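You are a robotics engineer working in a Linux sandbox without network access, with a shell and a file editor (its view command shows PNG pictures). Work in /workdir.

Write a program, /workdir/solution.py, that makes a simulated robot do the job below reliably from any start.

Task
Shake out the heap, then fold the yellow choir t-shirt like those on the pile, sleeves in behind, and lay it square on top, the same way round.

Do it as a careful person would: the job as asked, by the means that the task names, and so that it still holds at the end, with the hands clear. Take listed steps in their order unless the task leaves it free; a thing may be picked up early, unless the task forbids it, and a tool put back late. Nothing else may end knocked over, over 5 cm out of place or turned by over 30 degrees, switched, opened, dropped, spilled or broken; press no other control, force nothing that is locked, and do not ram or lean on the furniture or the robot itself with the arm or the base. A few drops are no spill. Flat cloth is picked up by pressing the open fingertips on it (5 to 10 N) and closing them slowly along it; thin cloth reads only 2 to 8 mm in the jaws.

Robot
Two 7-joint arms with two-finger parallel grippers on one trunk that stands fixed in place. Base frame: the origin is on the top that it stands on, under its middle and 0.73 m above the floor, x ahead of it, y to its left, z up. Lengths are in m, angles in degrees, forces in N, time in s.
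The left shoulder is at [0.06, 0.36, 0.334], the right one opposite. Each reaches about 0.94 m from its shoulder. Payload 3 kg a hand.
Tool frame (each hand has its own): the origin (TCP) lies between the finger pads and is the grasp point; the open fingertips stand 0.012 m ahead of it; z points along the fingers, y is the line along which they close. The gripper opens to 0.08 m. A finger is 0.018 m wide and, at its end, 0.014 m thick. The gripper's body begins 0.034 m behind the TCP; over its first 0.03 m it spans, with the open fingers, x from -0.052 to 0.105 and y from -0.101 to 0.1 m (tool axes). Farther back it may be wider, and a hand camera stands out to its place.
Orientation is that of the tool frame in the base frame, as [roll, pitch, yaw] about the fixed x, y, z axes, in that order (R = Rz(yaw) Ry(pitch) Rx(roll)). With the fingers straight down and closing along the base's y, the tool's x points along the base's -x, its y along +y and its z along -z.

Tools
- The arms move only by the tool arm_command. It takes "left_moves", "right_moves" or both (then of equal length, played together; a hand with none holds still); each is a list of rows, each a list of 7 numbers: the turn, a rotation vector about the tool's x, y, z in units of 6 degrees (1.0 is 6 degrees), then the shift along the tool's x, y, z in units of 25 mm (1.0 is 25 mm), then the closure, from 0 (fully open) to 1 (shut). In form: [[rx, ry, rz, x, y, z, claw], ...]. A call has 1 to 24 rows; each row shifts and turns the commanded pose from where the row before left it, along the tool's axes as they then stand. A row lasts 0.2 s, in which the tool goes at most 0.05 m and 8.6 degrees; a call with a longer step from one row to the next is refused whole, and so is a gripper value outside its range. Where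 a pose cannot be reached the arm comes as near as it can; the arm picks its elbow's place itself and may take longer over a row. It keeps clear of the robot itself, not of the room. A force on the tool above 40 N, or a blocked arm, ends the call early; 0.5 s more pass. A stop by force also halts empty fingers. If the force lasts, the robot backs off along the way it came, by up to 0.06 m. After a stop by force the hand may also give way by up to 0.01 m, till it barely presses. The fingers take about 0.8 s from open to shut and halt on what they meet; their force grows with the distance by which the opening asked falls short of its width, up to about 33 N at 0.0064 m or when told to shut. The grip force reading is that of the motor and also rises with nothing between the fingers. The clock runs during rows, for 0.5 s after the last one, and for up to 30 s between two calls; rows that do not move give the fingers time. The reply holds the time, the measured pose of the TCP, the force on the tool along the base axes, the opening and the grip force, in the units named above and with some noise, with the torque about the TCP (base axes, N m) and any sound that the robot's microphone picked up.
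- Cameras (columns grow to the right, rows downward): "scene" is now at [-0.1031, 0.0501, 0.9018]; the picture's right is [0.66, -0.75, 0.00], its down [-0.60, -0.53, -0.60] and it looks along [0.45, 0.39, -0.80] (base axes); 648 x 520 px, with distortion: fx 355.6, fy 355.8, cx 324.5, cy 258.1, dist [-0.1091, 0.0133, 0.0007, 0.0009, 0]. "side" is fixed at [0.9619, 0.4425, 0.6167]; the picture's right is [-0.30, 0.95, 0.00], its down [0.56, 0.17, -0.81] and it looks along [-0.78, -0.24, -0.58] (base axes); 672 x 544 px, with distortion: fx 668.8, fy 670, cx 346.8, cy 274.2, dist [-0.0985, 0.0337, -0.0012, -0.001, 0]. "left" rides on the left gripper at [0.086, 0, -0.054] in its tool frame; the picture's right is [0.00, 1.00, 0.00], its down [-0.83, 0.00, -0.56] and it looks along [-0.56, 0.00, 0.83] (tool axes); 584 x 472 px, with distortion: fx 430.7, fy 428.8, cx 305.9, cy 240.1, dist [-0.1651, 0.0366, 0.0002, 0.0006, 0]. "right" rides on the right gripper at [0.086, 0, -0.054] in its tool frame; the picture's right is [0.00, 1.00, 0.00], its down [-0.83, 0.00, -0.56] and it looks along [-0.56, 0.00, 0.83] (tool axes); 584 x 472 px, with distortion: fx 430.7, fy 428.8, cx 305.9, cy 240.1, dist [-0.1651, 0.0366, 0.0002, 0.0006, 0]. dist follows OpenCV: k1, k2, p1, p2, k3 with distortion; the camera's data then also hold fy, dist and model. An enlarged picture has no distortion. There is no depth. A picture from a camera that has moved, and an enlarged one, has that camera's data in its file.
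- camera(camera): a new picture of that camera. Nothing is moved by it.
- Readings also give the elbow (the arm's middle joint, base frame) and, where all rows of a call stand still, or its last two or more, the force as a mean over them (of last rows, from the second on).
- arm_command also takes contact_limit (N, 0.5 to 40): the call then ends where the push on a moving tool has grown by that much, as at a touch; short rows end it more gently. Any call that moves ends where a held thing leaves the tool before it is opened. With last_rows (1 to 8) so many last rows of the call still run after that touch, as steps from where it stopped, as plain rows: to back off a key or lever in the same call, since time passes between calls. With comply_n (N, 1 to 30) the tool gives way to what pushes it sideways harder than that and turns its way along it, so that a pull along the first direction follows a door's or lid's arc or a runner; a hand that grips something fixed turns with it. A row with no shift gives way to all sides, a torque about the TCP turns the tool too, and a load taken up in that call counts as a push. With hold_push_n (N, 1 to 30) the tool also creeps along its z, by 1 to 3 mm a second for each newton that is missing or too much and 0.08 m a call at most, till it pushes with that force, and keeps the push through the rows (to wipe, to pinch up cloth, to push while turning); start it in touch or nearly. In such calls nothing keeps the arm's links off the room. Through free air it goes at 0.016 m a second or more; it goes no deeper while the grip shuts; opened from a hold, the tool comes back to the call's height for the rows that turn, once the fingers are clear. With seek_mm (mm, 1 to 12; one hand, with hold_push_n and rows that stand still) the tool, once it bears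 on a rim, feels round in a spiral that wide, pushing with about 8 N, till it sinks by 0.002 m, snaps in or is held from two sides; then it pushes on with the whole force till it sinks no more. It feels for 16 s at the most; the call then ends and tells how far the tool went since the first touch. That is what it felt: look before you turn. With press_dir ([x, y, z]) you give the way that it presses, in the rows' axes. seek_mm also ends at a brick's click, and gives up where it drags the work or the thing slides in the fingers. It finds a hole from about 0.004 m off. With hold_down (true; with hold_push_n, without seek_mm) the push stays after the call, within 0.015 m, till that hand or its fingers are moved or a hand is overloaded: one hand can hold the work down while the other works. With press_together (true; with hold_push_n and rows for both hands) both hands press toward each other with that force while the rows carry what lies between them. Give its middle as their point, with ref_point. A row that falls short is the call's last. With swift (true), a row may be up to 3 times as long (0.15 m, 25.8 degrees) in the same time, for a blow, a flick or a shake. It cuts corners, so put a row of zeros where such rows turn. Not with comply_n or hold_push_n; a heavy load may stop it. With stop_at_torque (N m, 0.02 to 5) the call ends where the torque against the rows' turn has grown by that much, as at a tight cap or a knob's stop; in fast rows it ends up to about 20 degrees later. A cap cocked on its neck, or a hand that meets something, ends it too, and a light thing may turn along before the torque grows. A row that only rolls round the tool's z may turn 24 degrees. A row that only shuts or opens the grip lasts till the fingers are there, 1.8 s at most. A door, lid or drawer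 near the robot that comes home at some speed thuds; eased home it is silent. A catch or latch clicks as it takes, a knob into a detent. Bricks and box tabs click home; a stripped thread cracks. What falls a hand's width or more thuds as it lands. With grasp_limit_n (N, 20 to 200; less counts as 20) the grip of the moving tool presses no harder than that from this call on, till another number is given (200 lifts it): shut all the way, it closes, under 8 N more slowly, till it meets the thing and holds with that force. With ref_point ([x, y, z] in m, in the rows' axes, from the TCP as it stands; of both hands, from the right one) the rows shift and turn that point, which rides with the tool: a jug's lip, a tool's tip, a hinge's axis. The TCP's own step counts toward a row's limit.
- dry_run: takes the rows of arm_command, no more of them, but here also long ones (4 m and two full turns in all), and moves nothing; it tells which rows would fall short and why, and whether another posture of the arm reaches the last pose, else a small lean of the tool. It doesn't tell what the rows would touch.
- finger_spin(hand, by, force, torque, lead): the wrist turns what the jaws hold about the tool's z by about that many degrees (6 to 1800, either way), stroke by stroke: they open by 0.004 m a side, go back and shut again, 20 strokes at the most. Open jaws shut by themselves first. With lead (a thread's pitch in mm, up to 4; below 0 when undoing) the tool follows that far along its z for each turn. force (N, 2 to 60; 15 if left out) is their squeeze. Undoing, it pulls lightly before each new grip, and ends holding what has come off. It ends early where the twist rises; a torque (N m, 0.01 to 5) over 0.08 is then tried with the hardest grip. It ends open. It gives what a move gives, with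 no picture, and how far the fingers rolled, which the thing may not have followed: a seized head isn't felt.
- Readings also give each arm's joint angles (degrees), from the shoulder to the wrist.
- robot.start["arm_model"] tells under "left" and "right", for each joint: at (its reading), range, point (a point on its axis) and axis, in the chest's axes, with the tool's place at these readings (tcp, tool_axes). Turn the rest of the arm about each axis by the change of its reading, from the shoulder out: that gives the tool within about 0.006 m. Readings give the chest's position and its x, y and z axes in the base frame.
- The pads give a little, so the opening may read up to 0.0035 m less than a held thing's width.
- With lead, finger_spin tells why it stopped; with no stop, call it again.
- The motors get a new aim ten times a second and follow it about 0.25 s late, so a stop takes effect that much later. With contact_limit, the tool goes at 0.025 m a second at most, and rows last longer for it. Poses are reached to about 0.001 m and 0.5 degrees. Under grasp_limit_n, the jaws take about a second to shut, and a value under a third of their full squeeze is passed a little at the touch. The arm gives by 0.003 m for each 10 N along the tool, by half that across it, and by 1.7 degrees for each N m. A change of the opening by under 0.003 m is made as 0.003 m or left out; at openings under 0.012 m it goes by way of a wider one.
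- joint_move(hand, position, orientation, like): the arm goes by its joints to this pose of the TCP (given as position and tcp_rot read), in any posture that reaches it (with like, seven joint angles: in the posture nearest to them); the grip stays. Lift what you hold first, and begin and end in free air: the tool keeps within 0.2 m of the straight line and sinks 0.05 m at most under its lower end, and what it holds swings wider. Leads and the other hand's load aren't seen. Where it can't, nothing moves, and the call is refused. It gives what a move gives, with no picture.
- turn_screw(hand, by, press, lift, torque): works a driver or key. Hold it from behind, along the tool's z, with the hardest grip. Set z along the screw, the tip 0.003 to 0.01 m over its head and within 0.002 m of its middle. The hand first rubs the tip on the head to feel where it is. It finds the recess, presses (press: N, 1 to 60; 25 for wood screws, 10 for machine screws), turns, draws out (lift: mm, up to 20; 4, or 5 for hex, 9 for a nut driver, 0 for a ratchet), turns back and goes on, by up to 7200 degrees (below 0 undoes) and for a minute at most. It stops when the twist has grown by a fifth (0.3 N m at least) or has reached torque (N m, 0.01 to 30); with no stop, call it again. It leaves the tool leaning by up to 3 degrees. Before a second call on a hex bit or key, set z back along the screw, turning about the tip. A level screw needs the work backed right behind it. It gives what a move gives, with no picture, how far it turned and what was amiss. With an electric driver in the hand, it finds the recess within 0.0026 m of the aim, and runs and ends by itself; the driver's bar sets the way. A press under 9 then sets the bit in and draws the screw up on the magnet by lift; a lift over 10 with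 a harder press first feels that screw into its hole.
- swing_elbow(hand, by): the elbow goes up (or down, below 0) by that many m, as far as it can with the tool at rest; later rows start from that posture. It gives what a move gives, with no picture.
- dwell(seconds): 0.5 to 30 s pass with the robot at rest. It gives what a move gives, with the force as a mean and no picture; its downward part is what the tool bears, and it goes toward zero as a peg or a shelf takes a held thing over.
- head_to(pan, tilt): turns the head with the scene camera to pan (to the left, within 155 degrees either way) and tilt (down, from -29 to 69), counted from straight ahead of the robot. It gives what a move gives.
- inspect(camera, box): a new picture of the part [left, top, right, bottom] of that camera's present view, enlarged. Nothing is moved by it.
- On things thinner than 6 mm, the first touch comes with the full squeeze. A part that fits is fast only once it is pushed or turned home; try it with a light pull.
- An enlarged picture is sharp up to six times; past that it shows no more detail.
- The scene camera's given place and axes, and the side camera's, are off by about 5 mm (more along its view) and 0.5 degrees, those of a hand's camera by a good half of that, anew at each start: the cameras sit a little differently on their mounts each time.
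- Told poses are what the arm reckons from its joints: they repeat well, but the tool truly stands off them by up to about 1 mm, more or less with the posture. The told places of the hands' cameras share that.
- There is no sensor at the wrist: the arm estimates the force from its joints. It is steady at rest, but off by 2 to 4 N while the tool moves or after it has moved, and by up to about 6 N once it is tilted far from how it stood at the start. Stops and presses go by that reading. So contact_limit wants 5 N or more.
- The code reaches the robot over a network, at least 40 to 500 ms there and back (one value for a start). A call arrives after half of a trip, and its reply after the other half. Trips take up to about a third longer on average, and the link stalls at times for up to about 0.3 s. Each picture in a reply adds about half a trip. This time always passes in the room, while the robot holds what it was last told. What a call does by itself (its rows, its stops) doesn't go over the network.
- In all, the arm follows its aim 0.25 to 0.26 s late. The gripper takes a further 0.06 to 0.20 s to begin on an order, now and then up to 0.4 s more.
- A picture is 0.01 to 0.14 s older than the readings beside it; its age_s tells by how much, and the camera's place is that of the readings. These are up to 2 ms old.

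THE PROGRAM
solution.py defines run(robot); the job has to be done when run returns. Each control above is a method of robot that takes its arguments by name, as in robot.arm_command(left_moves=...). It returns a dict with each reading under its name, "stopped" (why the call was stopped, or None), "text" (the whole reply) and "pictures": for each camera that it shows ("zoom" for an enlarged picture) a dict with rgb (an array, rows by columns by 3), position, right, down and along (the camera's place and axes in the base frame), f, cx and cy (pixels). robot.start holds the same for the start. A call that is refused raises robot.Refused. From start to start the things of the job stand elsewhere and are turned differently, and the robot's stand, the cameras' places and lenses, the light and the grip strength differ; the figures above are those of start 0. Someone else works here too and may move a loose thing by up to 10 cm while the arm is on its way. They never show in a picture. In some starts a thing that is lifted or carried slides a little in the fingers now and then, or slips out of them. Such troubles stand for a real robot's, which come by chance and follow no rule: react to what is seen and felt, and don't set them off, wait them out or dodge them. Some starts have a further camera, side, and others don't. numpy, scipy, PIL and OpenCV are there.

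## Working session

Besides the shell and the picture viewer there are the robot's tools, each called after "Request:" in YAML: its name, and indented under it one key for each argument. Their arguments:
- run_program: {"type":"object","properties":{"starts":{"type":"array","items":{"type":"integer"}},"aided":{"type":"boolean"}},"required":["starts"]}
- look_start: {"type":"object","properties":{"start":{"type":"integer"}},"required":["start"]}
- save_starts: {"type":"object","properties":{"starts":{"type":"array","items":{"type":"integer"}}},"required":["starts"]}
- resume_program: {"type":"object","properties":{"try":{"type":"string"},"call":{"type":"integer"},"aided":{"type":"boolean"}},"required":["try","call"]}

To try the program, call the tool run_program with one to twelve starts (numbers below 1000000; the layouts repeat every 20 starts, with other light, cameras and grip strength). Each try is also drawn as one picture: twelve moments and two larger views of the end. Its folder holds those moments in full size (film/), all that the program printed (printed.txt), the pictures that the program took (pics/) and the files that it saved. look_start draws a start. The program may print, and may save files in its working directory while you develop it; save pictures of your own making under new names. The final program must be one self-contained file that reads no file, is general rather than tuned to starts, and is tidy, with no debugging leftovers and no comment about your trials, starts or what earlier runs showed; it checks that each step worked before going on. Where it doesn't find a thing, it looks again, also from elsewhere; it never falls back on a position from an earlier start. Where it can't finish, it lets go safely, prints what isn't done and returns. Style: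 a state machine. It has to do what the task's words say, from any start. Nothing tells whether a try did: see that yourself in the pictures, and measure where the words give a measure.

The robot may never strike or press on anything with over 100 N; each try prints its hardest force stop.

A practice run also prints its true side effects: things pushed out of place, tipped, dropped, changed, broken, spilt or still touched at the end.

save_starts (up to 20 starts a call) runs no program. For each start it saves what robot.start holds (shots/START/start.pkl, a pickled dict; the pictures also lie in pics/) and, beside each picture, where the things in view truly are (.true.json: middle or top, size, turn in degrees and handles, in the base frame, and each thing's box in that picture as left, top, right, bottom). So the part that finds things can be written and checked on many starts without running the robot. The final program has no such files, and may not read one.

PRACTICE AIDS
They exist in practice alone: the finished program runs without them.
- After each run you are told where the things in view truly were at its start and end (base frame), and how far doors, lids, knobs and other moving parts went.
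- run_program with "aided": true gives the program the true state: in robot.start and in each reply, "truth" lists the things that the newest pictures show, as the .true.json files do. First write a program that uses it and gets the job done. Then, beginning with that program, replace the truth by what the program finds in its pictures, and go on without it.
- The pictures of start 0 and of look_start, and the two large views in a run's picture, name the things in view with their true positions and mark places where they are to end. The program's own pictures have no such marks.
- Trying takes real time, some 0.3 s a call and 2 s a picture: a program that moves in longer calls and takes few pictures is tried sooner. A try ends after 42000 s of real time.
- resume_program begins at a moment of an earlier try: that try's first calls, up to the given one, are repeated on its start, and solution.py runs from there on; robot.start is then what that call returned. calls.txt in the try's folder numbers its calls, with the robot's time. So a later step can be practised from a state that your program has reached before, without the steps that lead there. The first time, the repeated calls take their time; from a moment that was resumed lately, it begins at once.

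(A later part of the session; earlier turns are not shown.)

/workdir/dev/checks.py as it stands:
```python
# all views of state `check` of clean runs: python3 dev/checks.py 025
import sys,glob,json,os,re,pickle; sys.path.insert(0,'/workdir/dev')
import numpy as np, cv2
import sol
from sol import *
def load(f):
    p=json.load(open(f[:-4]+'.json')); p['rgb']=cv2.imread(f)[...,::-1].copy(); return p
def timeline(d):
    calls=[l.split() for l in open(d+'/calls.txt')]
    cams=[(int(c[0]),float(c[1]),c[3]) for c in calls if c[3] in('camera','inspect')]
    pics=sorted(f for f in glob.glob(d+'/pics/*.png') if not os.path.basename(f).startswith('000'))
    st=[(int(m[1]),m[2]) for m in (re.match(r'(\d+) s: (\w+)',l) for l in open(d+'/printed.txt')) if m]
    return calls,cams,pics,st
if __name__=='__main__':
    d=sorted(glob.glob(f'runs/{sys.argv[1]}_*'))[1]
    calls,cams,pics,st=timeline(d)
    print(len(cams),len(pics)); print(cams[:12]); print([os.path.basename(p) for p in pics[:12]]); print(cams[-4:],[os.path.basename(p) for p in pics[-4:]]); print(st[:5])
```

Request:
run_program:
  starts: [95,97,98,99,100,101,103,104,105,106]

```text
start 95: the program ran to its end; ended at 310 s after 161 calls; force stops 0; side effects: none; picture: runs/029_start95/film.png
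truly, at the start (base frame, m): yellow choir t-shirt middle [0.43, 0.476, 0.033], its own corners (two of the hem, then the upper outer ends) [[0.364, 0.473, 0.002], [0.42, 0.471, 0.001], [0.458, 0.378, 0.001], [0.372, 0.554, 0.006]], the middle of its top edge [0.512, 0.47, 0.002], 20% lying open; folded choir t-shirt middle [0.324, 0.203, 0.037], turned 103.0 degrees; folded choir t-shirt middle [0.321, 0.196, 0.016], turned 102.0 degrees; shirt board middle [0.324, 0.202, 0.003], turned 103.0 degrees
truly, at the end (base frame, m): yellow choir t-shirt middle [0.331, 0.209, 0.061], its own corners (two of the hem, then the upper outer ends) [[0.293, 0.188, 0.062], [0.218, 0.226, 0.049], [0.306, 0.168, 0.049], [0.318, 0.212, 0.059]], the middle of its top edge [0.23, 0.178, 0.052], 27% lying open; folded choir t-shirt middle [0.324, 0.203, 0.037], turned 103.0 degrees; folded choir t-shirt middle [0.321, 0.196, 0.016], turned 102.0 degrees; shirt board middle [0.324, 0.202, 0.003], turned 103.0 degrees
0 s: survey
0 s: take_heap
17 s: hang
28 s: take_end
43 s: hang
54 s: take_second_corner
62 s: spread
76 s: choose_holds
78 s: assess
81 s: take_shoulders
81 s: take_hem
90 s: hang
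99 s: take_second_corner
107 s: spread
121 s: choose_holds
123 s: assess
127 s: take_hem
137 s: hang
147 s: take_second_corner
155 s: spread
170 s: choose_holds
178 s: lay_by_side
190 s: assess
195 s: take_shoulders
211 s: lay_by_shoulders
228 s: assess
238 s: halve
258 s: take_fold
277 s: stack
294 s: pat
305 s: check
Done: the shirt lies folded on the pile.

start 97: the program ran to its end; ended at 206 s after 101 calls; force stops 0; side effects: none; picture: runs/029_start97/film.png
truly, at the start (base frame, m): yellow choir t-shirt middle [0.422, 0.481, 0.03], its own corners (two of the hem, then the upper outer ends) [[0.432, 0.512, 0.002], [0.444, 0.454, 0.002], [0.433, 0.37, 0.001], [0.373, 0.517, 0.001]], the middle of its top edge [0.415, 0.463, 0.052], 20% lying open; folded choir t-shirt middle [0.336, 0.207, 0.037], turned 77.0 degrees; folded choir t-shirt middle [0.335, 0.211, 0.016], turned 76.0 degrees; shirt board middle [0.336, 0.206, 0.003], turned 77.0 degrees
truly, at the end (base frame, m): yellow choir t-shirt middle [0.34, 0.207, 0.06], its own corners (two of the hem, then the upper outer ends) [[0.244, 0.217, 0.057], [0.26, 0.277, 0.052], [0.288, 0.198, 0.049], [0.326, 0.254, 0.06]], the middle of its top edge [0.232, 0.216, 0.059], 28% lying open; folded choir t-shirt middle [0.336, 0.207, 0.037], turned 77.0 degrees; folded choir t-shirt middle [0.335, 0.211, 0.016], turned 76.0 degrees; shirt board middle [0.336, 0.206, 0.003], turned 77.0 degrees
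truly, parts that move: brown master box left back ear turns from 90 (shut) to 0 (open) degrees: 0 at the start, 0 to 0 on the way, 0 at the end
0 s: survey
0 s: take_heap
17 s: hang
30 s: take_end
43 s: hang
53 s: take_second_corner
61 s: spread
77 s: choose_holds
85 s: lay_by_side
98 s: assess
104 s: take_side
115 s: lay_by_side
125 s: assess
131 s: halve
153 s: take_fold
174 s: stack
189 s: pat
201 s: check
Done: the shirt lies folded on the pile.

start 98: the program ran to its end; ended at 432 s after 235 calls; force stops 0; side effects: none; picture: runs/029_start98/film.png
truly, at the start (base frame, m): yellow choir t-shirt middle [0.422, 0.481, 0.03], its own corners (two of the hem, then the upper outer ends) [[0.432, 0.513, 0.002], [0.444, 0.454, 0.002], [0.433, 0.37, 0.001], [0.372, 0.517, 0.001]], the middle of its top edge [0.415, 0.463, 0.052], 20% lying open; folded choir t-shirt middle [0.285, 0.188, 0.037], turned 85.0 degrees; folded choir t-shirt middle [0.284, 0.191, 0.016], turned 84.0 degrees; shirt board middle [0.285, 0.186, 0.003], turned 84.0 degrees
truly, at the end (base frame, m): yellow choir t-shirt middle [0.292, 0.181, 0.06], its own corners (two of the hem, then the upper outer ends) [[0.202, 0.187, 0.058], [0.2, 0.232, 0.049], [0.251, 0.143, 0.049], [0.274, 0.228, 0.064]], the middle of its top edge [0.18, 0.187, 0.056], 27% lying open; folded choir t-shirt middle [0.285, 0.187, 0.037], turned 85.0 degrees; folded choir t-shirt middle [0.284, 0.191, 0.016], turned 84.0 degrees; shirt board middle [0.286, 0.186, 0.003], turned 84.0 degrees
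0 s: survey
0 s: take_heap
15 s: hang
25 s: take_end
37 s: hang
47 s: take_second_corner
54 s: spread
67 s: choose_holds
69 s: assess
72 s: take_shoulders
87 s: lay_by_shoulders
104 s: assess
112 s: take_side
122 s: lay_by_side
132 s: assess
137 s: halve
157 s: take_fold
176 s: stack
190 s: pat
202 s: check
204 s: take_off
215 s: hang
225 s: take_end
236 s: hang
246 s: take_second_corner
253 s: spread
266 s: choose_holds
268 s: assess
271 s: take_shoulders
282 s: lay_by_shoulders
300 s: assess
308 s: take_side
318 s: lay_by_side
328 s: assess
333 s: take_side
344 s: lay_by_side
355 s: assess
360 s: halve
381 s: take_fold
399 s: stack
413 s: pat
426 s: check
Done: the shirt lies folded on the pile.

start 99: the program ran to its end; ended at 176 s after 101 calls; force stops 0; side effects: none; picture: runs/029_start99/film.png
truly, at the start (base frame, m): yellow choir t-shirt middle [0.422, 0.481, 0.03], its own corners (two of the hem, then the upper outer ends) [[0.432, 0.513, 0.002], [0.444, 0.454, 0.002], [0.433, 0.37, 0.001], [0.372, 0.517, 0.001]], the middle of its top edge [0.415, 0.463, 0.052], 20% lying open; folded choir t-shirt middle [0.295, 0.196, 0.037], turned 80.0 degrees; folded choir t-shirt middle [0.294, 0.202, 0.016], turned 79.0 degrees; shirt board middle [0.295, 0.195, 0.003], turned 80.0 degrees
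truly, at the end (base frame, m): yellow choir t-shirt middle [0.31, 0.187, 0.06], its own corners (two of the hem, then the upper outer ends) [[0.214, 0.205, 0.049], [0.229, 0.235, 0.057], [0.294, 0.153, 0.049], [0.289, 0.236, 0.058]], the middle of its top edge [0.201, 0.221, 0.055], 27% lying open; folded choir t-shirt middle [0.295, 0.196, 0.037], turned 80.0 degrees; folded choir t-shirt middle [0.294, 0.202, 0.016], turned 79.0 degrees; shirt board middle [0.295, 0.195, 0.003], turned 80.0 degrees
truly, parts that move: workbench lamp switch turns from -7 (shut) to 7 (open) degrees: 7 at the start, 7 to 7 on the way, 7 at the end; brown master box left back ear turns from 90 (shut) to 0 (open) degrees: 0 at the start, 0 to 0 on the way, 0 at the end
0 s: survey
0 s: take_heap
15 s: hang
26 s: take_end
36 s: hang
45 s: take_second_corner
52 s: spread
65 s: choose_holds
67 s: assess
71 s: take_shoulders
85 s: lay_by_shoulders
103 s: assess
110 s: halve
131 s: take_fold
148 s: stack
161 s: pat
172 s: check
Done: the shirt lies folded on the pile.

start 100: the program ran to its end; ended at 187 s after 113 calls; force stops 0; side effects: none; picture: runs/029_start100/film.png
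truly, at the start (base frame, m): yellow choir t-shirt middle [0.422, 0.481, 0.03], its own corners (two of the hem, then the upper outer ends) [[0.432, 0.512, 0.002], [0.444, 0.454, 0.002], [0.433, 0.37, 0.001], [0.373, 0.517, 0.001]], the middle of its top edge [0.415, 0.463, 0.052], 20% lying open; folded choir t-shirt middle [0.306, 0.203, 0.037], turned 95.0 degrees; folded choir t-shirt middle [0.303, 0.199, 0.016], turned 93.0 degrees; shirt board middle [0.307, 0.202, 0.003], turned 94.0 degrees
truly, at the end (base frame, m): yellow choir t-shirt middle [0.311, 0.206, 0.062], its own corners (two of the hem, then the upper outer ends) [[0.22, 0.183, 0.049], [0.211, 0.23, 0.049], [0.292, 0.166, 0.049], [0.273, 0.229, 0.062]], the middle of its top edge [0.201, 0.197, 0.052], 27% lying open; folded choir t-shirt middle [0.306, 0.203, 0.037], turned 95.0 degrees; folded choir t-shirt middle [0.303, 0.199, 0.016], turned 93.0 degrees; shirt board middle [0.307, 0.202, 0.003], turned 94.0 degrees
truly, parts that move: workbench lamp switch turns from -7 (shut) to 7 (open) degrees: 7 at the start, 7 to 7 on the way, 7 at the end; brown master box left back ear turns from 90 (shut) to 0 (open) degrees: 0 at the start, 0 to 0 on the way, 0 at the end
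0 s: survey
0 s: take_heap
15 s: hang
24 s: take_end
34 s: hang
43 s: take_second_corner
50 s: spread
63 s: choose_holds
64 s: assess
66 s: take_shoulders
77 s: lay_by_shoulders
93 s: assess
101 s: take_side
113 s: lay_by_side
122 s: assess
128 s: halve
145 s: take_fold
160 s: stack
173 s: pat
183 s: check
Done: the shirt lies folded on the pile.

start 101: the program ran to its end; ended at 179 s after 100 calls; force stops 0; side effects: none; picture: runs/029_start101/film.png
truly, at the start (base frame, m): yellow choir t-shirt middle [0.422, 0.481, 0.03], its own corners (two of the hem, then the upper outer ends) [[0.432, 0.513, 0.002], [0.444, 0.454, 0.002], [0.433, 0.37, 0.001], [0.372, 0.517, 0.001]], the middle of its top edge [0.415, 0.463, 0.052], 20% lying open; folded choir t-shirt middle [0.349, 0.22, 0.037], turned 98.0 degrees; folded choir t-shirt middle [0.346, 0.213, 0.016], turned 96.0 degrees; shirt board middle [0.349, 0.218, 0.003], turned 97.0 degrees
truly, at the end (base frame, m): yellow choir t-shirt middle [0.361, 0.218, 0.06], its own corners (two of the hem, then the upper outer ends) [[0.262, 0.186, 0.049], [0.282, 0.227, 0.049], [0.344, 0.175, 0.048], [0.33, 0.257, 0.063]], the middle of its top edge [0.249, 0.208, 0.054], 28% lying open; folded choir t-shirt middle [0.349, 0.22, 0.037], turned 98.0 degrees; folded choir t-shirt middle [0.346, 0.213, 0.016], turned 96.0 degrees; shirt board middle [0.349, 0.218, 0.003], turned 97.0 degrees
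0 s: survey
0 s: take_heap
14 s: hang
24 s: take_end
34 s: hang
44 s: take_second_corner
50 s: spread
64 s: choose_holds
66 s: assess
68 s: take_shoulders
81 s: lay_by_shoulders
100 s: assess
109 s: halve
133 s: take_fold
150 s: stack
164 s: pat
175 s: check
Done: the shirt lies folded on the pile.

start 103: the program ran to its end; ended at 209 s after 129 calls; force stops 0; side effects: none; picture: runs/029_start103/film.png
truly, at the start (base frame, m): yellow choir t-shirt middle [0.42, 0.464, 0.033], its own corners (two of the hem, then the upper outer ends) [[0.485, 0.467, 0.002], [0.429, 0.469, 0.001], [0.392, 0.562, 0.001], [0.477, 0.387, 0.006]], the middle of its top edge [0.338, 0.47, 0.002], 20% lying open; folded choir t-shirt middle [0.376, 0.177, 0.037], turned 94.0 degrees; folded choir t-shirt middle [0.372, 0.174, 0.016], turned 92.0 degrees; shirt board middle [0.376, 0.176, 0.003], turned 93.0 degrees
truly, at the end (base frame, m): yellow choir t-shirt middle [0.385, 0.178, 0.06], its own corners (two of the hem, then the upper outer ends) [[0.288, 0.168, 0.052], [0.282, 0.236, 0.049], [0.345, 0.152, 0.049], [0.373, 0.203, 0.058]], the middle of its top edge [0.275, 0.16, 0.055], 27% lying open; folded choir t-shirt middle [0.376, 0.177, 0.037], turned 94.0 degrees; folded choir t-shirt middle [0.372, 0.174, 0.016], turned 92.0 degrees; shirt board middle [0.376, 0.176, 0.003], turned 93.0 degrees
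0 s: survey
0 s: take_heap
14 s: hang
24 s: take_end
35 s: hang
44 s: take_second_corner
50 s: spread
63 s: choose_holds
64 s: assess
67 s: take_shoulders
67 s: take_hem
74 s: hang
83 s: take_second_corner
89 s: spread
102 s: choose_holds
109 s: lay_by_side
120 s: assess
124 s: take_side
133 s: lay_by_side
143 s: assess
147 s: halve
165 s: take_fold
183 s: stack
195 s: pat
205 s: check
Done: the shirt lies folded on the pile.

start 104: the program ran to its end; ended at 203 s after 101 calls; force stops 0; side effects: none; picture: runs/029_start104/film.png
truly, at the start (base frame, m): yellow choir t-shirt middle [0.428, 0.459, 0.03], its own corners (two of the hem, then the upper outer ends) [[0.418, 0.428, 0.002], [0.406, 0.486, 0.002], [0.417, 0.57, 0.001], [0.477, 0.423, 0.001]], the middle of its top edge [0.435, 0.477, 0.051], 19% lying open; folded choir t-shirt middle [0.32, 0.184, 0.037], turned 96.0 degrees; folded choir t-shirt middle [0.316, 0.178, 0.016], turned 95.0 degrees; shirt board middle [0.32, 0.182, 0.003], turned 95.0 degrees
truly, at the end (base frame, m): yellow choir t-shirt middle [0.34, 0.182, 0.06], its own corners (two of the hem, then the upper outer ends) [[0.262, 0.166, 0.049], [0.262, 0.223, 0.062], [0.32, 0.147, 0.049], [0.305, 0.218, 0.056]], the middle of its top edge [0.222, 0.175, 0.049], 29% lying open; folded choir t-shirt middle [0.32, 0.184, 0.037], turned 96.0 degrees; folded choir t-shirt middle [0.316, 0.178, 0.016], turned 95.0 degrees; shirt board middle [0.32, 0.182, 0.003], turned 95.0 degrees
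0 s: survey
0 s: take_heap
16 s: hang
28 s: take_end
40 s: hang
50 s: take_second_corner
58 s: spread
72 s: choose_holds
74 s: assess
77 s: take_shoulders
98 s: lay_by_shoulders
119 s: assess
128 s: halve
151 s: take_fold
171 s: stack
187 s: pat
198 s: check
Done: the shirt lies folded on the pile.

start 105: the program ran to its end; ended at 329 s after 201 calls; force stops 0; side effects: none; picture: runs/029_start105/film.png
truly, at the start (base frame, m): yellow choir t-shirt middle [0.428, 0.459, 0.03], its own corners (two of the hem, then the upper outer ends) [[0.418, 0.428, 0.002], [0.406, 0.486, 0.002], [0.417, 0.57, 0.001], [0.477, 0.423, 0.001]], the middle of its top edge [0.435, 0.477, 0.051], 19% lying open; folded choir t-shirt middle [0.333, 0.164, 0.037], turned 68.0 degrees; folded choir t-shirt middle [0.333, 0.161, 0.016], turned 67.0 degrees; shirt board middle [0.333, 0.163, 0.003], turned 67.0 degrees
truly, at the end (base frame, m): yellow choir t-shirt middle [0.341, 0.152, 0.06], its own corners (two of the hem, then the upper outer ends) [[0.251, 0.184, 0.052], [0.27, 0.258, 0.051], [0.308, 0.129, 0.049], [0.331, 0.171, 0.057]], the middle of its top edge [0.245, 0.198, 0.054], 27% lying open; folded choir t-shirt middle [0.333, 0.164, 0.037], turned 68.0 degrees; folded choir t-shirt middle [0.333, 0.161, 0.016], turned 67.0 degrees; shirt board middle [0.333, 0.163, 0.003], turned 67.0 degrees
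0 s: survey
0 s: take_heap
16 s: hang
25 s: take_end
38 s: hang
47 s: take_second_corner
53 s: spread
67 s: choose_holds
68 s: assess
71 s: take_hem
80 s: hang
89 s: take_second_corner
95 s: spread
109 s: choose_holds
111 s: assess
113 s: take_hem
123 s: hang
133 s: take_second_corner
139 s: spread
152 s: choose_holds
153 s: assess
156 s: take_hem
163 s: hang
172 s: take_second_corner
179 s: spread
192 s: choose_holds
193 s: assess
196 s: take_hem
206 s: hang
216 s: take_second_corner
223 s: spread
237 s: choose_holds
243 s: lay_by_side
256 s: assess
261 s: halve
282 s: take_fold
300 s: stack
313 s: pat
324 s: check
Done: the shirt lies folded on the pile.

start 106: the program ran to its end; ended at 250 s after 136 calls; force stops 0; side effects: none; picture: runs/029_start106/film.png
truly, at the start (base frame, m): yellow choir t-shirt middle [0.43, 0.476, 0.033], its own corners (two of the hem, then the upper outer ends) [[0.364, 0.473, 0.002], [0.42, 0.471, 0.001], [0.458, 0.378, 0.001], [0.372, 0.554, 0.006]], the middle of its top edge [0.512, 0.47, 0.002], 20% lying open; folded choir t-shirt middle [0.358, 0.227, 0.037], turned 100.0 degrees; folded choir t-shirt middle [0.355, 0.22, 0.016], turned 98.0 degrees; shirt board middle [0.359, 0.226, 0.003], turned 99.0 degrees
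truly, at the end (base frame, m): yellow choir t-shirt middle [0.372, 0.227, 0.059], its own corners (two of the hem, then the upper outer ends) [[0.289, 0.2, 0.055], [0.288, 0.256, 0.053], [0.339, 0.179, 0.049], [0.335, 0.254, 0.061]], the middle of its top edge [0.258, 0.211, 0.049], 29% lying open; folded choir t-shirt middle [0.358, 0.227, 0.037], turned 100.0 degrees; folded choir t-shirt middle [0.355, 0.22, 0.016], turned 98.0 degrees; shirt board middle [0.359, 0.226, 0.003], turned 99.0 degrees
0 s: survey
0 s: take_heap
15 s: hang
25 s: take_end
38 s: hang
47 s: take_second_corner
54 s: spread
68 s: choose_holds
70 s: assess
73 s: take_hem
84 s: hang
94 s: take_second_corner
102 s: spread
115 s: choose_holds
123 s: lay_by_side
137 s: assess
143 s: take_shoulders
157 s: lay_by_shoulders
174 s: assess
182 s: halve
201 s: take_fold
220 s: stack
235 s: pat
246 s: check
Done: the shirt lies folded on the pile.
```

```bash
cd /workdir; sed -i 's/^TRUE={/TRUE={95:(.324,.203,13),97:(.336,.207,-13),98:(.285,.188,-5),99:(.295,.196,-10),100:(.306,.203,5),101:(.349,.22,8),103:(.376,.177,4),104:(.32,.184,6),105:(.333,.164,-22),106:(.358,.227,10),/' dev/checks2.py; python3 dev/checks2.py 029; python3 dev/skew.py 029 | cut -c1-70; ls -ld --time-style=full-iso runs/029* | awk '{print $7,$9}'
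```

```text
100 185.3 OK  out cm2 0.0 notes [-4. 34.] over u-,u+,v-,v+ [-2.  9.  6.  0.] pile err [-2.  2.] 6.0
101 176.9 OK  out cm2 0.0 notes [-11.  32.] over u-,u+,v-,v+ [ 7. -0.  3. 10.] pile err [3. 3.] 8.0
103 206.7 OK  out cm2 0.0 notes [-10.  30.] over u-,u+,v-,v+ [1. 8. 4. 1.] pile err [-0. -1.] 4.0
104 200.6 OK  out cm2 0.0 notes [-10.  38.] over u-,u+,v-,v+ [ 4.  6. -4. 18.] pile err [ 0. -3.] 5.0
105 326.6 OK  out cm2 0.0 notes [-10.  39.] over u-,u+,v-,v+ [12.  7.  4. -1.] pile err [3. 1.] -21.5
106 248.3 OK  out cm2 0.0 notes [-2. 32.] over u-,u+,v-,v+ [ 3.  7. -0. 12.] pile err [ 2. -3.] 10.5
95 307.8 OK  out cm2 0.0 notes [-2. 33.] over u-,u+,v-,v+ [ 1. 14. -2. -1.] pile err [-4. -1.] 15.0
97 203.5 OK  out cm2 0.0 notes [-7. 25.] over u-,u+,v-,v+ [ 2. 13.  2. -1.] pile err [-2.  1.] -10.5
98 204.8 OK  out cm2 0.0 notes [-19.  32.] over u-,u+,v-,v+ [7. 5. 6. 6.] pile err [4. 0.] -4.0
98 428.6 OK  out cm2 0.0 notes [-11.  29.] over u-,u+,v-,v+ [ 5. -3.  6. -1.] pile err [ 4. -2.] -5.5
99 174.0 OK  out cm2 0.0 notes [-18.  39.] over u-,u+,v-,v+ [11.  2.  1. 11.] pile err [-0. -3.] -8.0
100 185 pca -10.3 fit -9.0 [-4. 34.] 262 [30. 12.] ink 0.0 | ref pca -
101 177 pca -7.3 fit -6.2 [-11.  32.] 250 [30. 12.] ink -2.0 | ref pca
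103 207 pca -10.3 fit -8.6 [-10.  30.] 262 [29. 13.] ink 0.0 | ref pca
104 201 pca -7.8 fit -6.7 [-10.  38.] 233 [28. 11.] ink -2.0 | ref pca
105 327 pca -5.8 fit -5.0 [-10.  39.] 258 [30. 12.] ink -5.0 | ref pca
106 248 pca -8.1 fit -7.0 [-2. 32.] 238 [30. 11.] ink -2.0 | ref pca -
95 308 pca -10.9 fit -9.4 [-2. 33.] 242 [30. 13.] ink 0.0 | ref pca -9
97 204 pca -9.6 fit -8.0 [-7. 25.] 235 [29. 12.] ink 0.0 | ref pca -9.
98 205 pca -9.8 fit -8.4 [-19.  32.] 264 [29. 12.] ink 0.0 | ref pca -
98 429 pca -10.6 fit -9.1 [-11.  29.] 261 [30. 12.] ink 2.0 | ref pca 
99 174 pca -2.8 fit -2.4 [-18.  39.] 255 [29. 12.] ink -7.0 | ref pca 
13:57:21.092167711 runs/029_start100
13:54:48.448174566 runs/029_start101
14:04:26.836148591 runs/029_start103
14:00:37.656158883 runs/029_start104
14:35:27.248065042 runs/029_start105
14:14:43.768120885 runs/029_start106
14:27:48.128085661 runs/029_start95
13:59:29.548161942 runs/029_start97
14:43:47.904042558 runs/029_start98
13:52:34.876180564 runs/029_start99
```

View /workdir/dev/v.png

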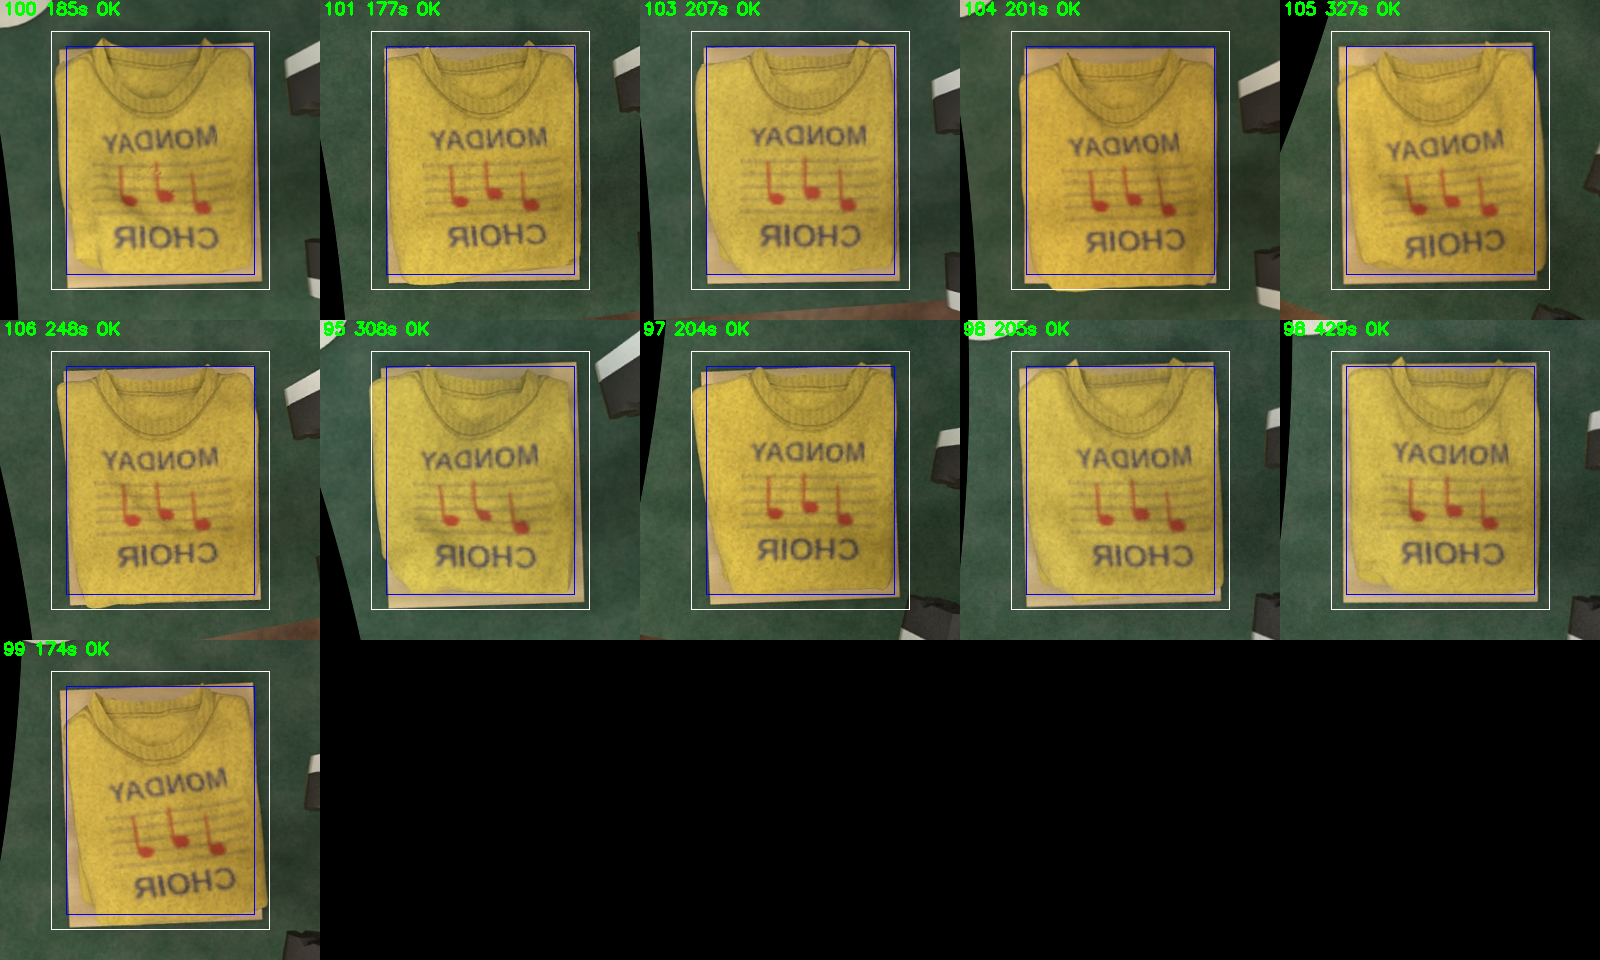

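View /workdir/runs/029_start99/film.png

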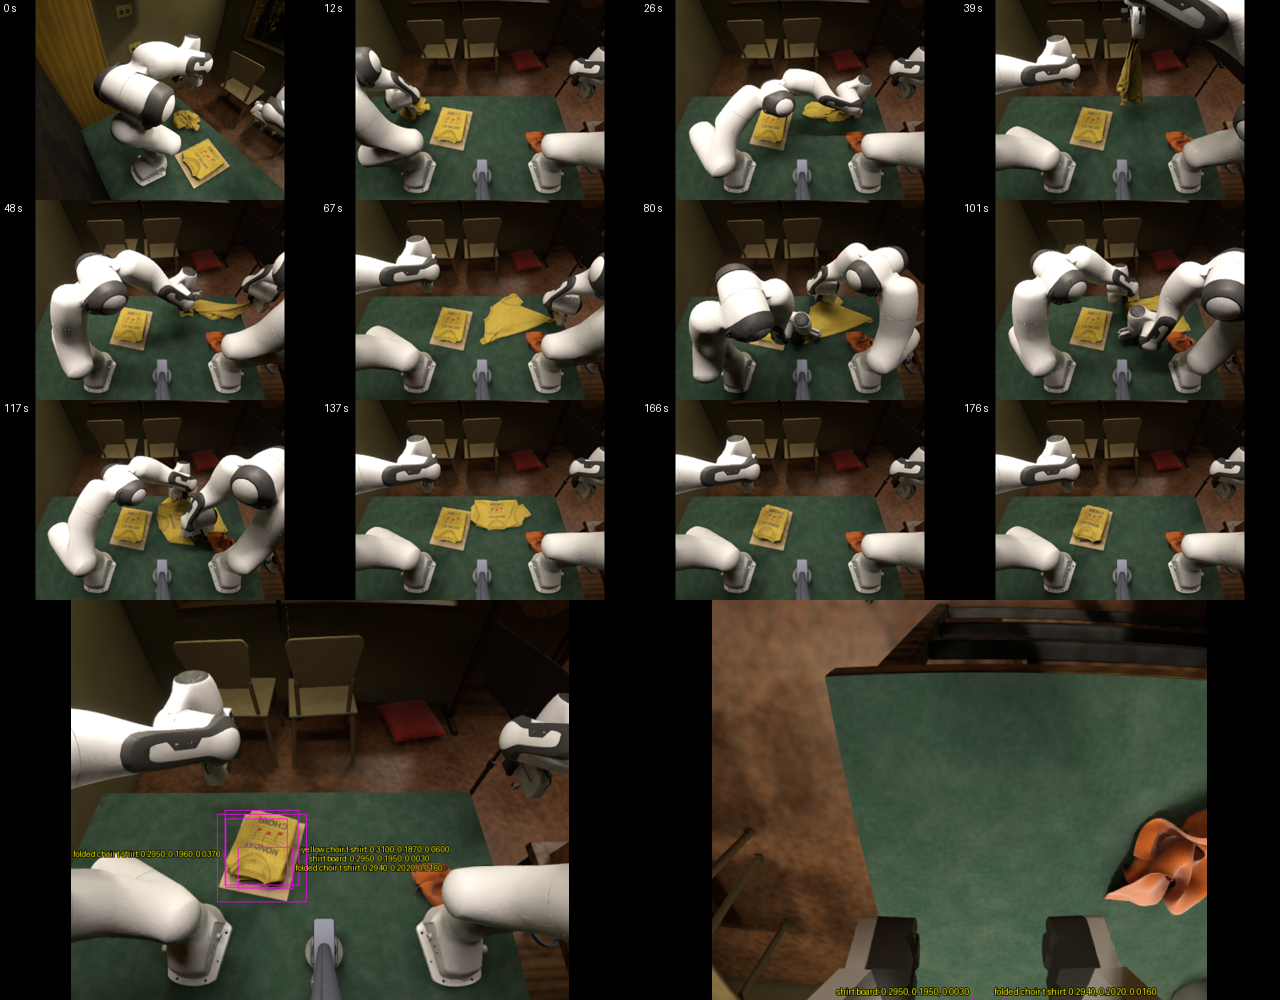

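View /workdir/runs/029_start104/film.png

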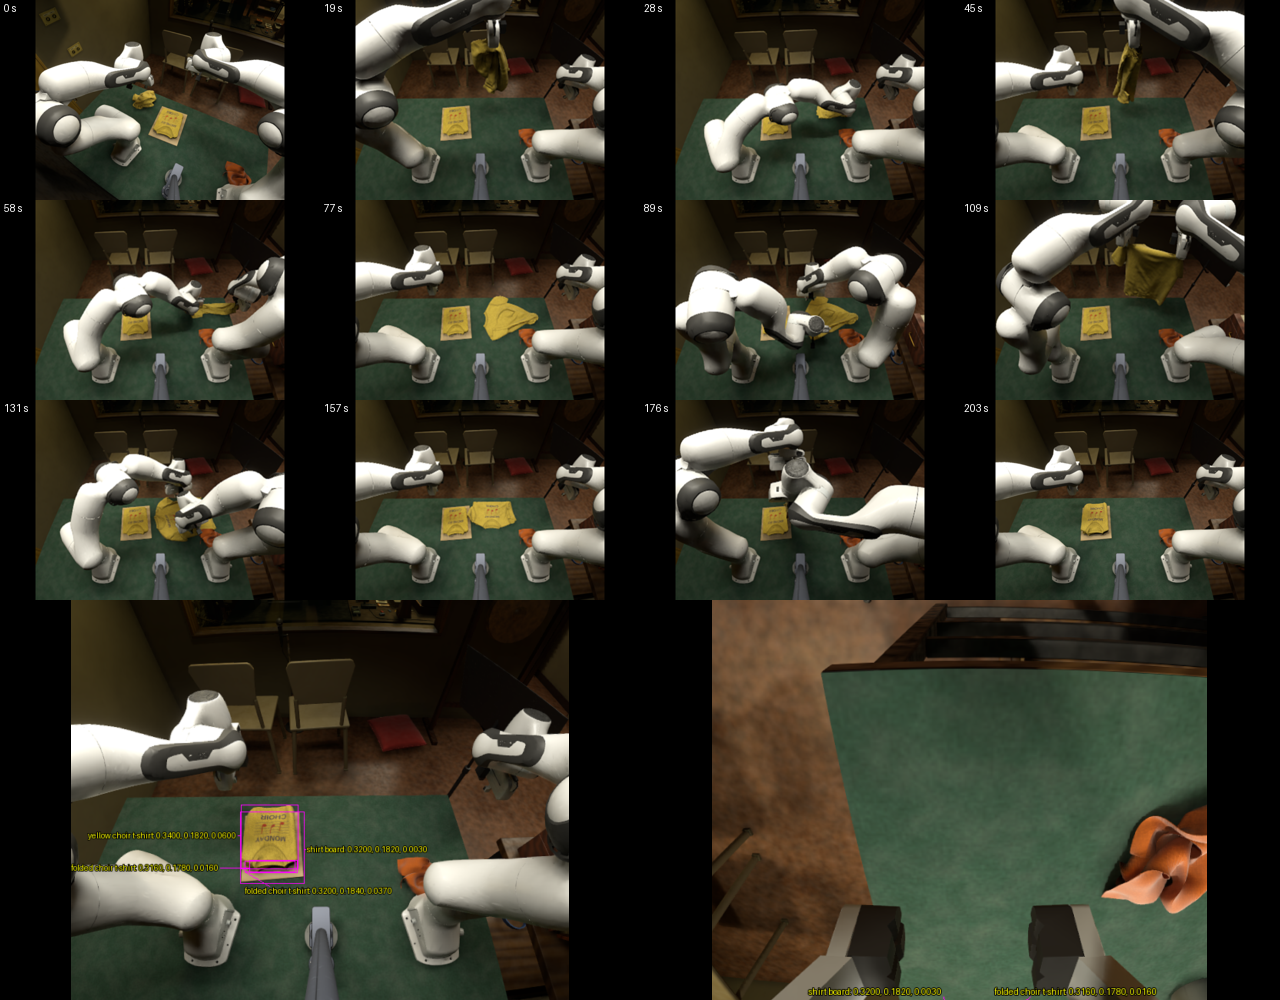

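```bash
cd /workdir; cp dev/sol.py solution.py; diff runs/029_start99/solution.py solution.py; grep -n "Trouble" runs/029_*/printed.txt; grep -nE "open\(|truth|aided|pickle|imwrite|start [0-9]" solution.py
```

```text
32c32
< TIME_LIMIT = 820.0
---
> TIME_LIMIT = 1800.0
```

Request:
run_program:
  starts: [108,109,110]

```text
start 108: the program ran to its end; ended at 322 s after 157 calls; force stops 0; side effects: none; picture: runs/030_start108/film.png
truly, at the start (base frame, m): yellow choir t-shirt middle [0.42, 0.464, 0.033], its own corners (two of the hem, then the upper outer ends) [[0.485, 0.467, 0.002], [0.43, 0.469, 0.001], [0.392, 0.562, 0.001], [0.477, 0.386, 0.006]], the middle of its top edge [0.338, 0.47, 0.002], 20% lying open; folded choir t-shirt middle [0.335, 0.221, 0.037], turned 98.0 degrees; folded choir t-shirt middle [0.332, 0.214, 0.016], turned 97.0 degrees; shirt board middle [0.336, 0.219, 0.003], turned 98.0 degrees
truly, at the end (base frame, m): yellow choir t-shirt middle [0.344, 0.221, 0.06], its own corners (two of the hem, then the upper outer ends) [[0.256, 0.205, 0.057], [0.254, 0.255, 0.05], [0.318, 0.184, 0.048], [0.3, 0.265, 0.059]], the middle of its top edge [0.226, 0.206, 0.049], 28% lying open; folded choir t-shirt middle [0.335, 0.221, 0.037], turned 98.0 degrees; folded choir t-shirt middle [0.332, 0.214, 0.016], turned 97.0 degrees; shirt board middle [0.336, 0.219, 0.003], turned 98.0 degrees
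0 s: survey
0 s: take_heap
17 s: hang
29 s: take_end
43 s: hang
53 s: take_second_corner
62 s: spread
77 s: choose_holds
80 s: assess
83 s: take_shoulders
99 s: lay_by_shoulders
118 s: assess
127 s: take_shoulders
127 s: take_hem
137 s: hang
147 s: take_second_corner
156 s: spread
172 s: choose_holds
174 s: assess
177 s: take_shoulders
190 s: lay_by_shoulders
208 s: assess
217 s: take_side
228 s: lay_by_side
239 s: assess
244 s: halve
268 s: take_fold
287 s: stack
304 s: pat
316 s: check
Done: the shirt lies folded on the pile.

start 109: the program ran to its end; ended at 198 s after 99 calls; force stops 0; side effects: none; picture: runs/030_start109/film.png
truly, at the start (base frame, m): yellow choir t-shirt middle [0.422, 0.481, 0.03], its own corners (two of the hem, then the upper outer ends) [[0.432, 0.513, 0.002], [0.444, 0.454, 0.002], [0.433, 0.37, 0.001], [0.372, 0.517, 0.001]], the middle of its top edge [0.415, 0.463, 0.052], 20% lying open; folded choir t-shirt middle [0.344, 0.186, 0.037], turned 99.0 degrees; folded choir t-shirt middle [0.341, 0.178, 0.016], turned 97.0 degrees; shirt board middle [0.344, 0.184, 0.003], turned 98.0 degrees
truly, at the end (base frame, m): yellow choir t-shirt middle [0.351, 0.183, 0.06], its own corners (two of the hem, then the upper outer ends) [[0.259, 0.152, 0.049], [0.28, 0.193, 0.054], [0.318, 0.137, 0.048], [0.323, 0.214, 0.056]], the middle of its top edge [0.238, 0.167, 0.049], 28% lying open; folded choir t-shirt middle [0.344, 0.186, 0.037], turned 99.0 degrees; folded choir t-shirt middle [0.341, 0.178, 0.016], turned 97.0 degrees; shirt board middle [0.344, 0.184, 0.003], turned 98.0 degrees
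truly, parts that move: brown master box left back ear turns from 90 (shut) to 0 (open) degrees: 0 at the start, 0 to 0 on the way, 0 at the end
0 s: survey
0 s: take_heap
16 s: hang
29 s: take_end
41 s: hang
51 s: take_second_corner
59 s: spread
74 s: choose_holds
76 s: assess
80 s: take_shoulders
98 s: lay_by_shoulders
117 s: assess
125 s: halve
146 s: take_fold
165 s: stack
182 s: pat
193 s: check
Done: the shirt lies folded on the pile.

start 110: the program ran to its end; ended at 283 s after 153 calls; force stops 0; side effects: none; picture: runs/030_start110/film.png
truly, at the start (base frame, m): yellow choir t-shirt middle [0.43, 0.476, 0.033], its own corners (two of the hem, then the upper outer ends) [[0.364, 0.473, 0.002], [0.42, 0.471, 0.001], [0.458, 0.378, 0.001], [0.372, 0.554, 0.006]], the middle of its top edge [0.512, 0.47, 0.002], 20% lying open; folded choir t-shirt middle [0.298, 0.225, 0.037], turned 93.0 degrees; folded choir t-shirt middle [0.294, 0.222, 0.016], turned 92.0 degrees; shirt board middle [0.298, 0.224, 0.003], turned 92.0 degrees
truly, at the end (base frame, m): yellow choir t-shirt middle [0.308, 0.221, 0.06], its own corners (two of the hem, then the upper outer ends) [[0.22, 0.199, 0.059], [0.219, 0.25, 0.051], [0.253, 0.188, 0.049], [0.307, 0.26, 0.066]], the middle of its top edge [0.197, 0.203, 0.052], 28% lying open; folded choir t-shirt middle [0.298, 0.225, 0.037], turned 93.0 degrees; folded choir t-shirt middle [0.294, 0.222, 0.016], turned 92.0 degrees; shirt board middle [0.298, 0.224, 0.003], turned 92.0 degrees
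0 s: survey
0 s: take_heap
15 s: hang
25 s: take_end
38 s: hang
48 s: take_second_corner
55 s: spread
69 s: choose_holds
71 s: assess
75 s: take_hem
83 s: hang
92 s: take_second_corner
100 s: spread
114 s: choose_holds
116 s: assess
118 s: take_shoulders
131 s: lay_by_shoulders
150 s: assess
159 s: take_side
169 s: lay_by_side
180 s: assess
186 s: take_side
196 s: lay_by_side
206 s: assess
212 s: halve
234 s: take_fold
252 s: stack
267 s: pat
279 s: check
Done: the shirt lies folded on the pile.
```

```bash
cd /workdir; cmp solution.py runs/030_start108/solution.py && echo "same as run 030"; sed -i 's/^TRUE={/TRUE={108:(.335,.221,8),109:(.344,.186,9),110:(.298,.225,3),/' dev/checks2.py; python3 dev/checks2.py 030; python3 dev/skew.py 030 | cut -c1-70; grep -c Trouble runs/029_*/printed.txt runs/030_*/printed.txt
```

```text
same as run 030
108 319.1 OK  out cm2 0.0 notes [-13.  33.] over u-,u+,v-,v+ [2. 6. 2. 4.] pile err [ 0. -2.] 9.5
109 195.5 OK  out cm2 0.0 notes [-8. 23.] over u-,u+,v-,v+ [ 7.  6.  9. -0.] pile err [1. 3.] 9.5
110 281.1 OK  out cm2 0.0 notes [-12.  27.] over u-,u+,v-,v+ [8. 5. 5. 8.] pile err [ 4. -3.] 4.0
108 319 pca -9.2 fit -8.1 [-13.  33.] 235 [30. 11.] ink 0.0 | ref pca 
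109 196 pca -9.8 fit -8.3 [-8. 23.] 256 [29. 12.] ink 0.0 | ref pca -1
110 281 pca -12.3 fit -10.5 [-12.  27.] 268 [30. 13.] ink 3.0 | ref pc
runs/029_start100/printed.txt:0
runs/029_start101/printed.txt:0
runs/029_start103/printed.txt:0
runs/029_start104/printed.txt:0
runs/029_start105/printed.txt:0
runs/029_start106/printed.txt:0
runs/029_start95/printed.txt:0
runs/029_start97/printed.txt:0
runs/029_start98/printed.txt:0
runs/029_start99/printed.txt:0
runs/030_start108/printed.txt:0
runs/030_start109/printed.txt:0
runs/030_start110/printed.txt:0
```

View /workdir/dev/v.png

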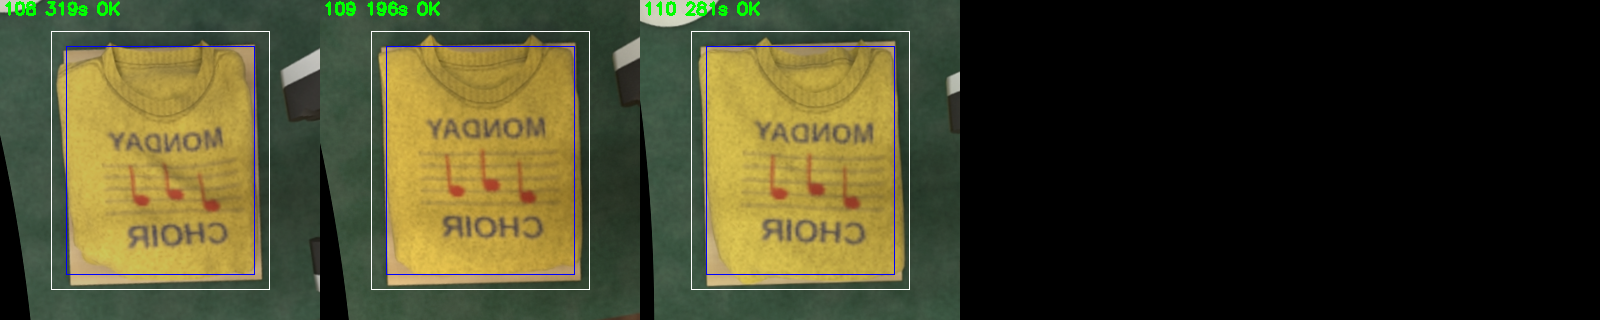

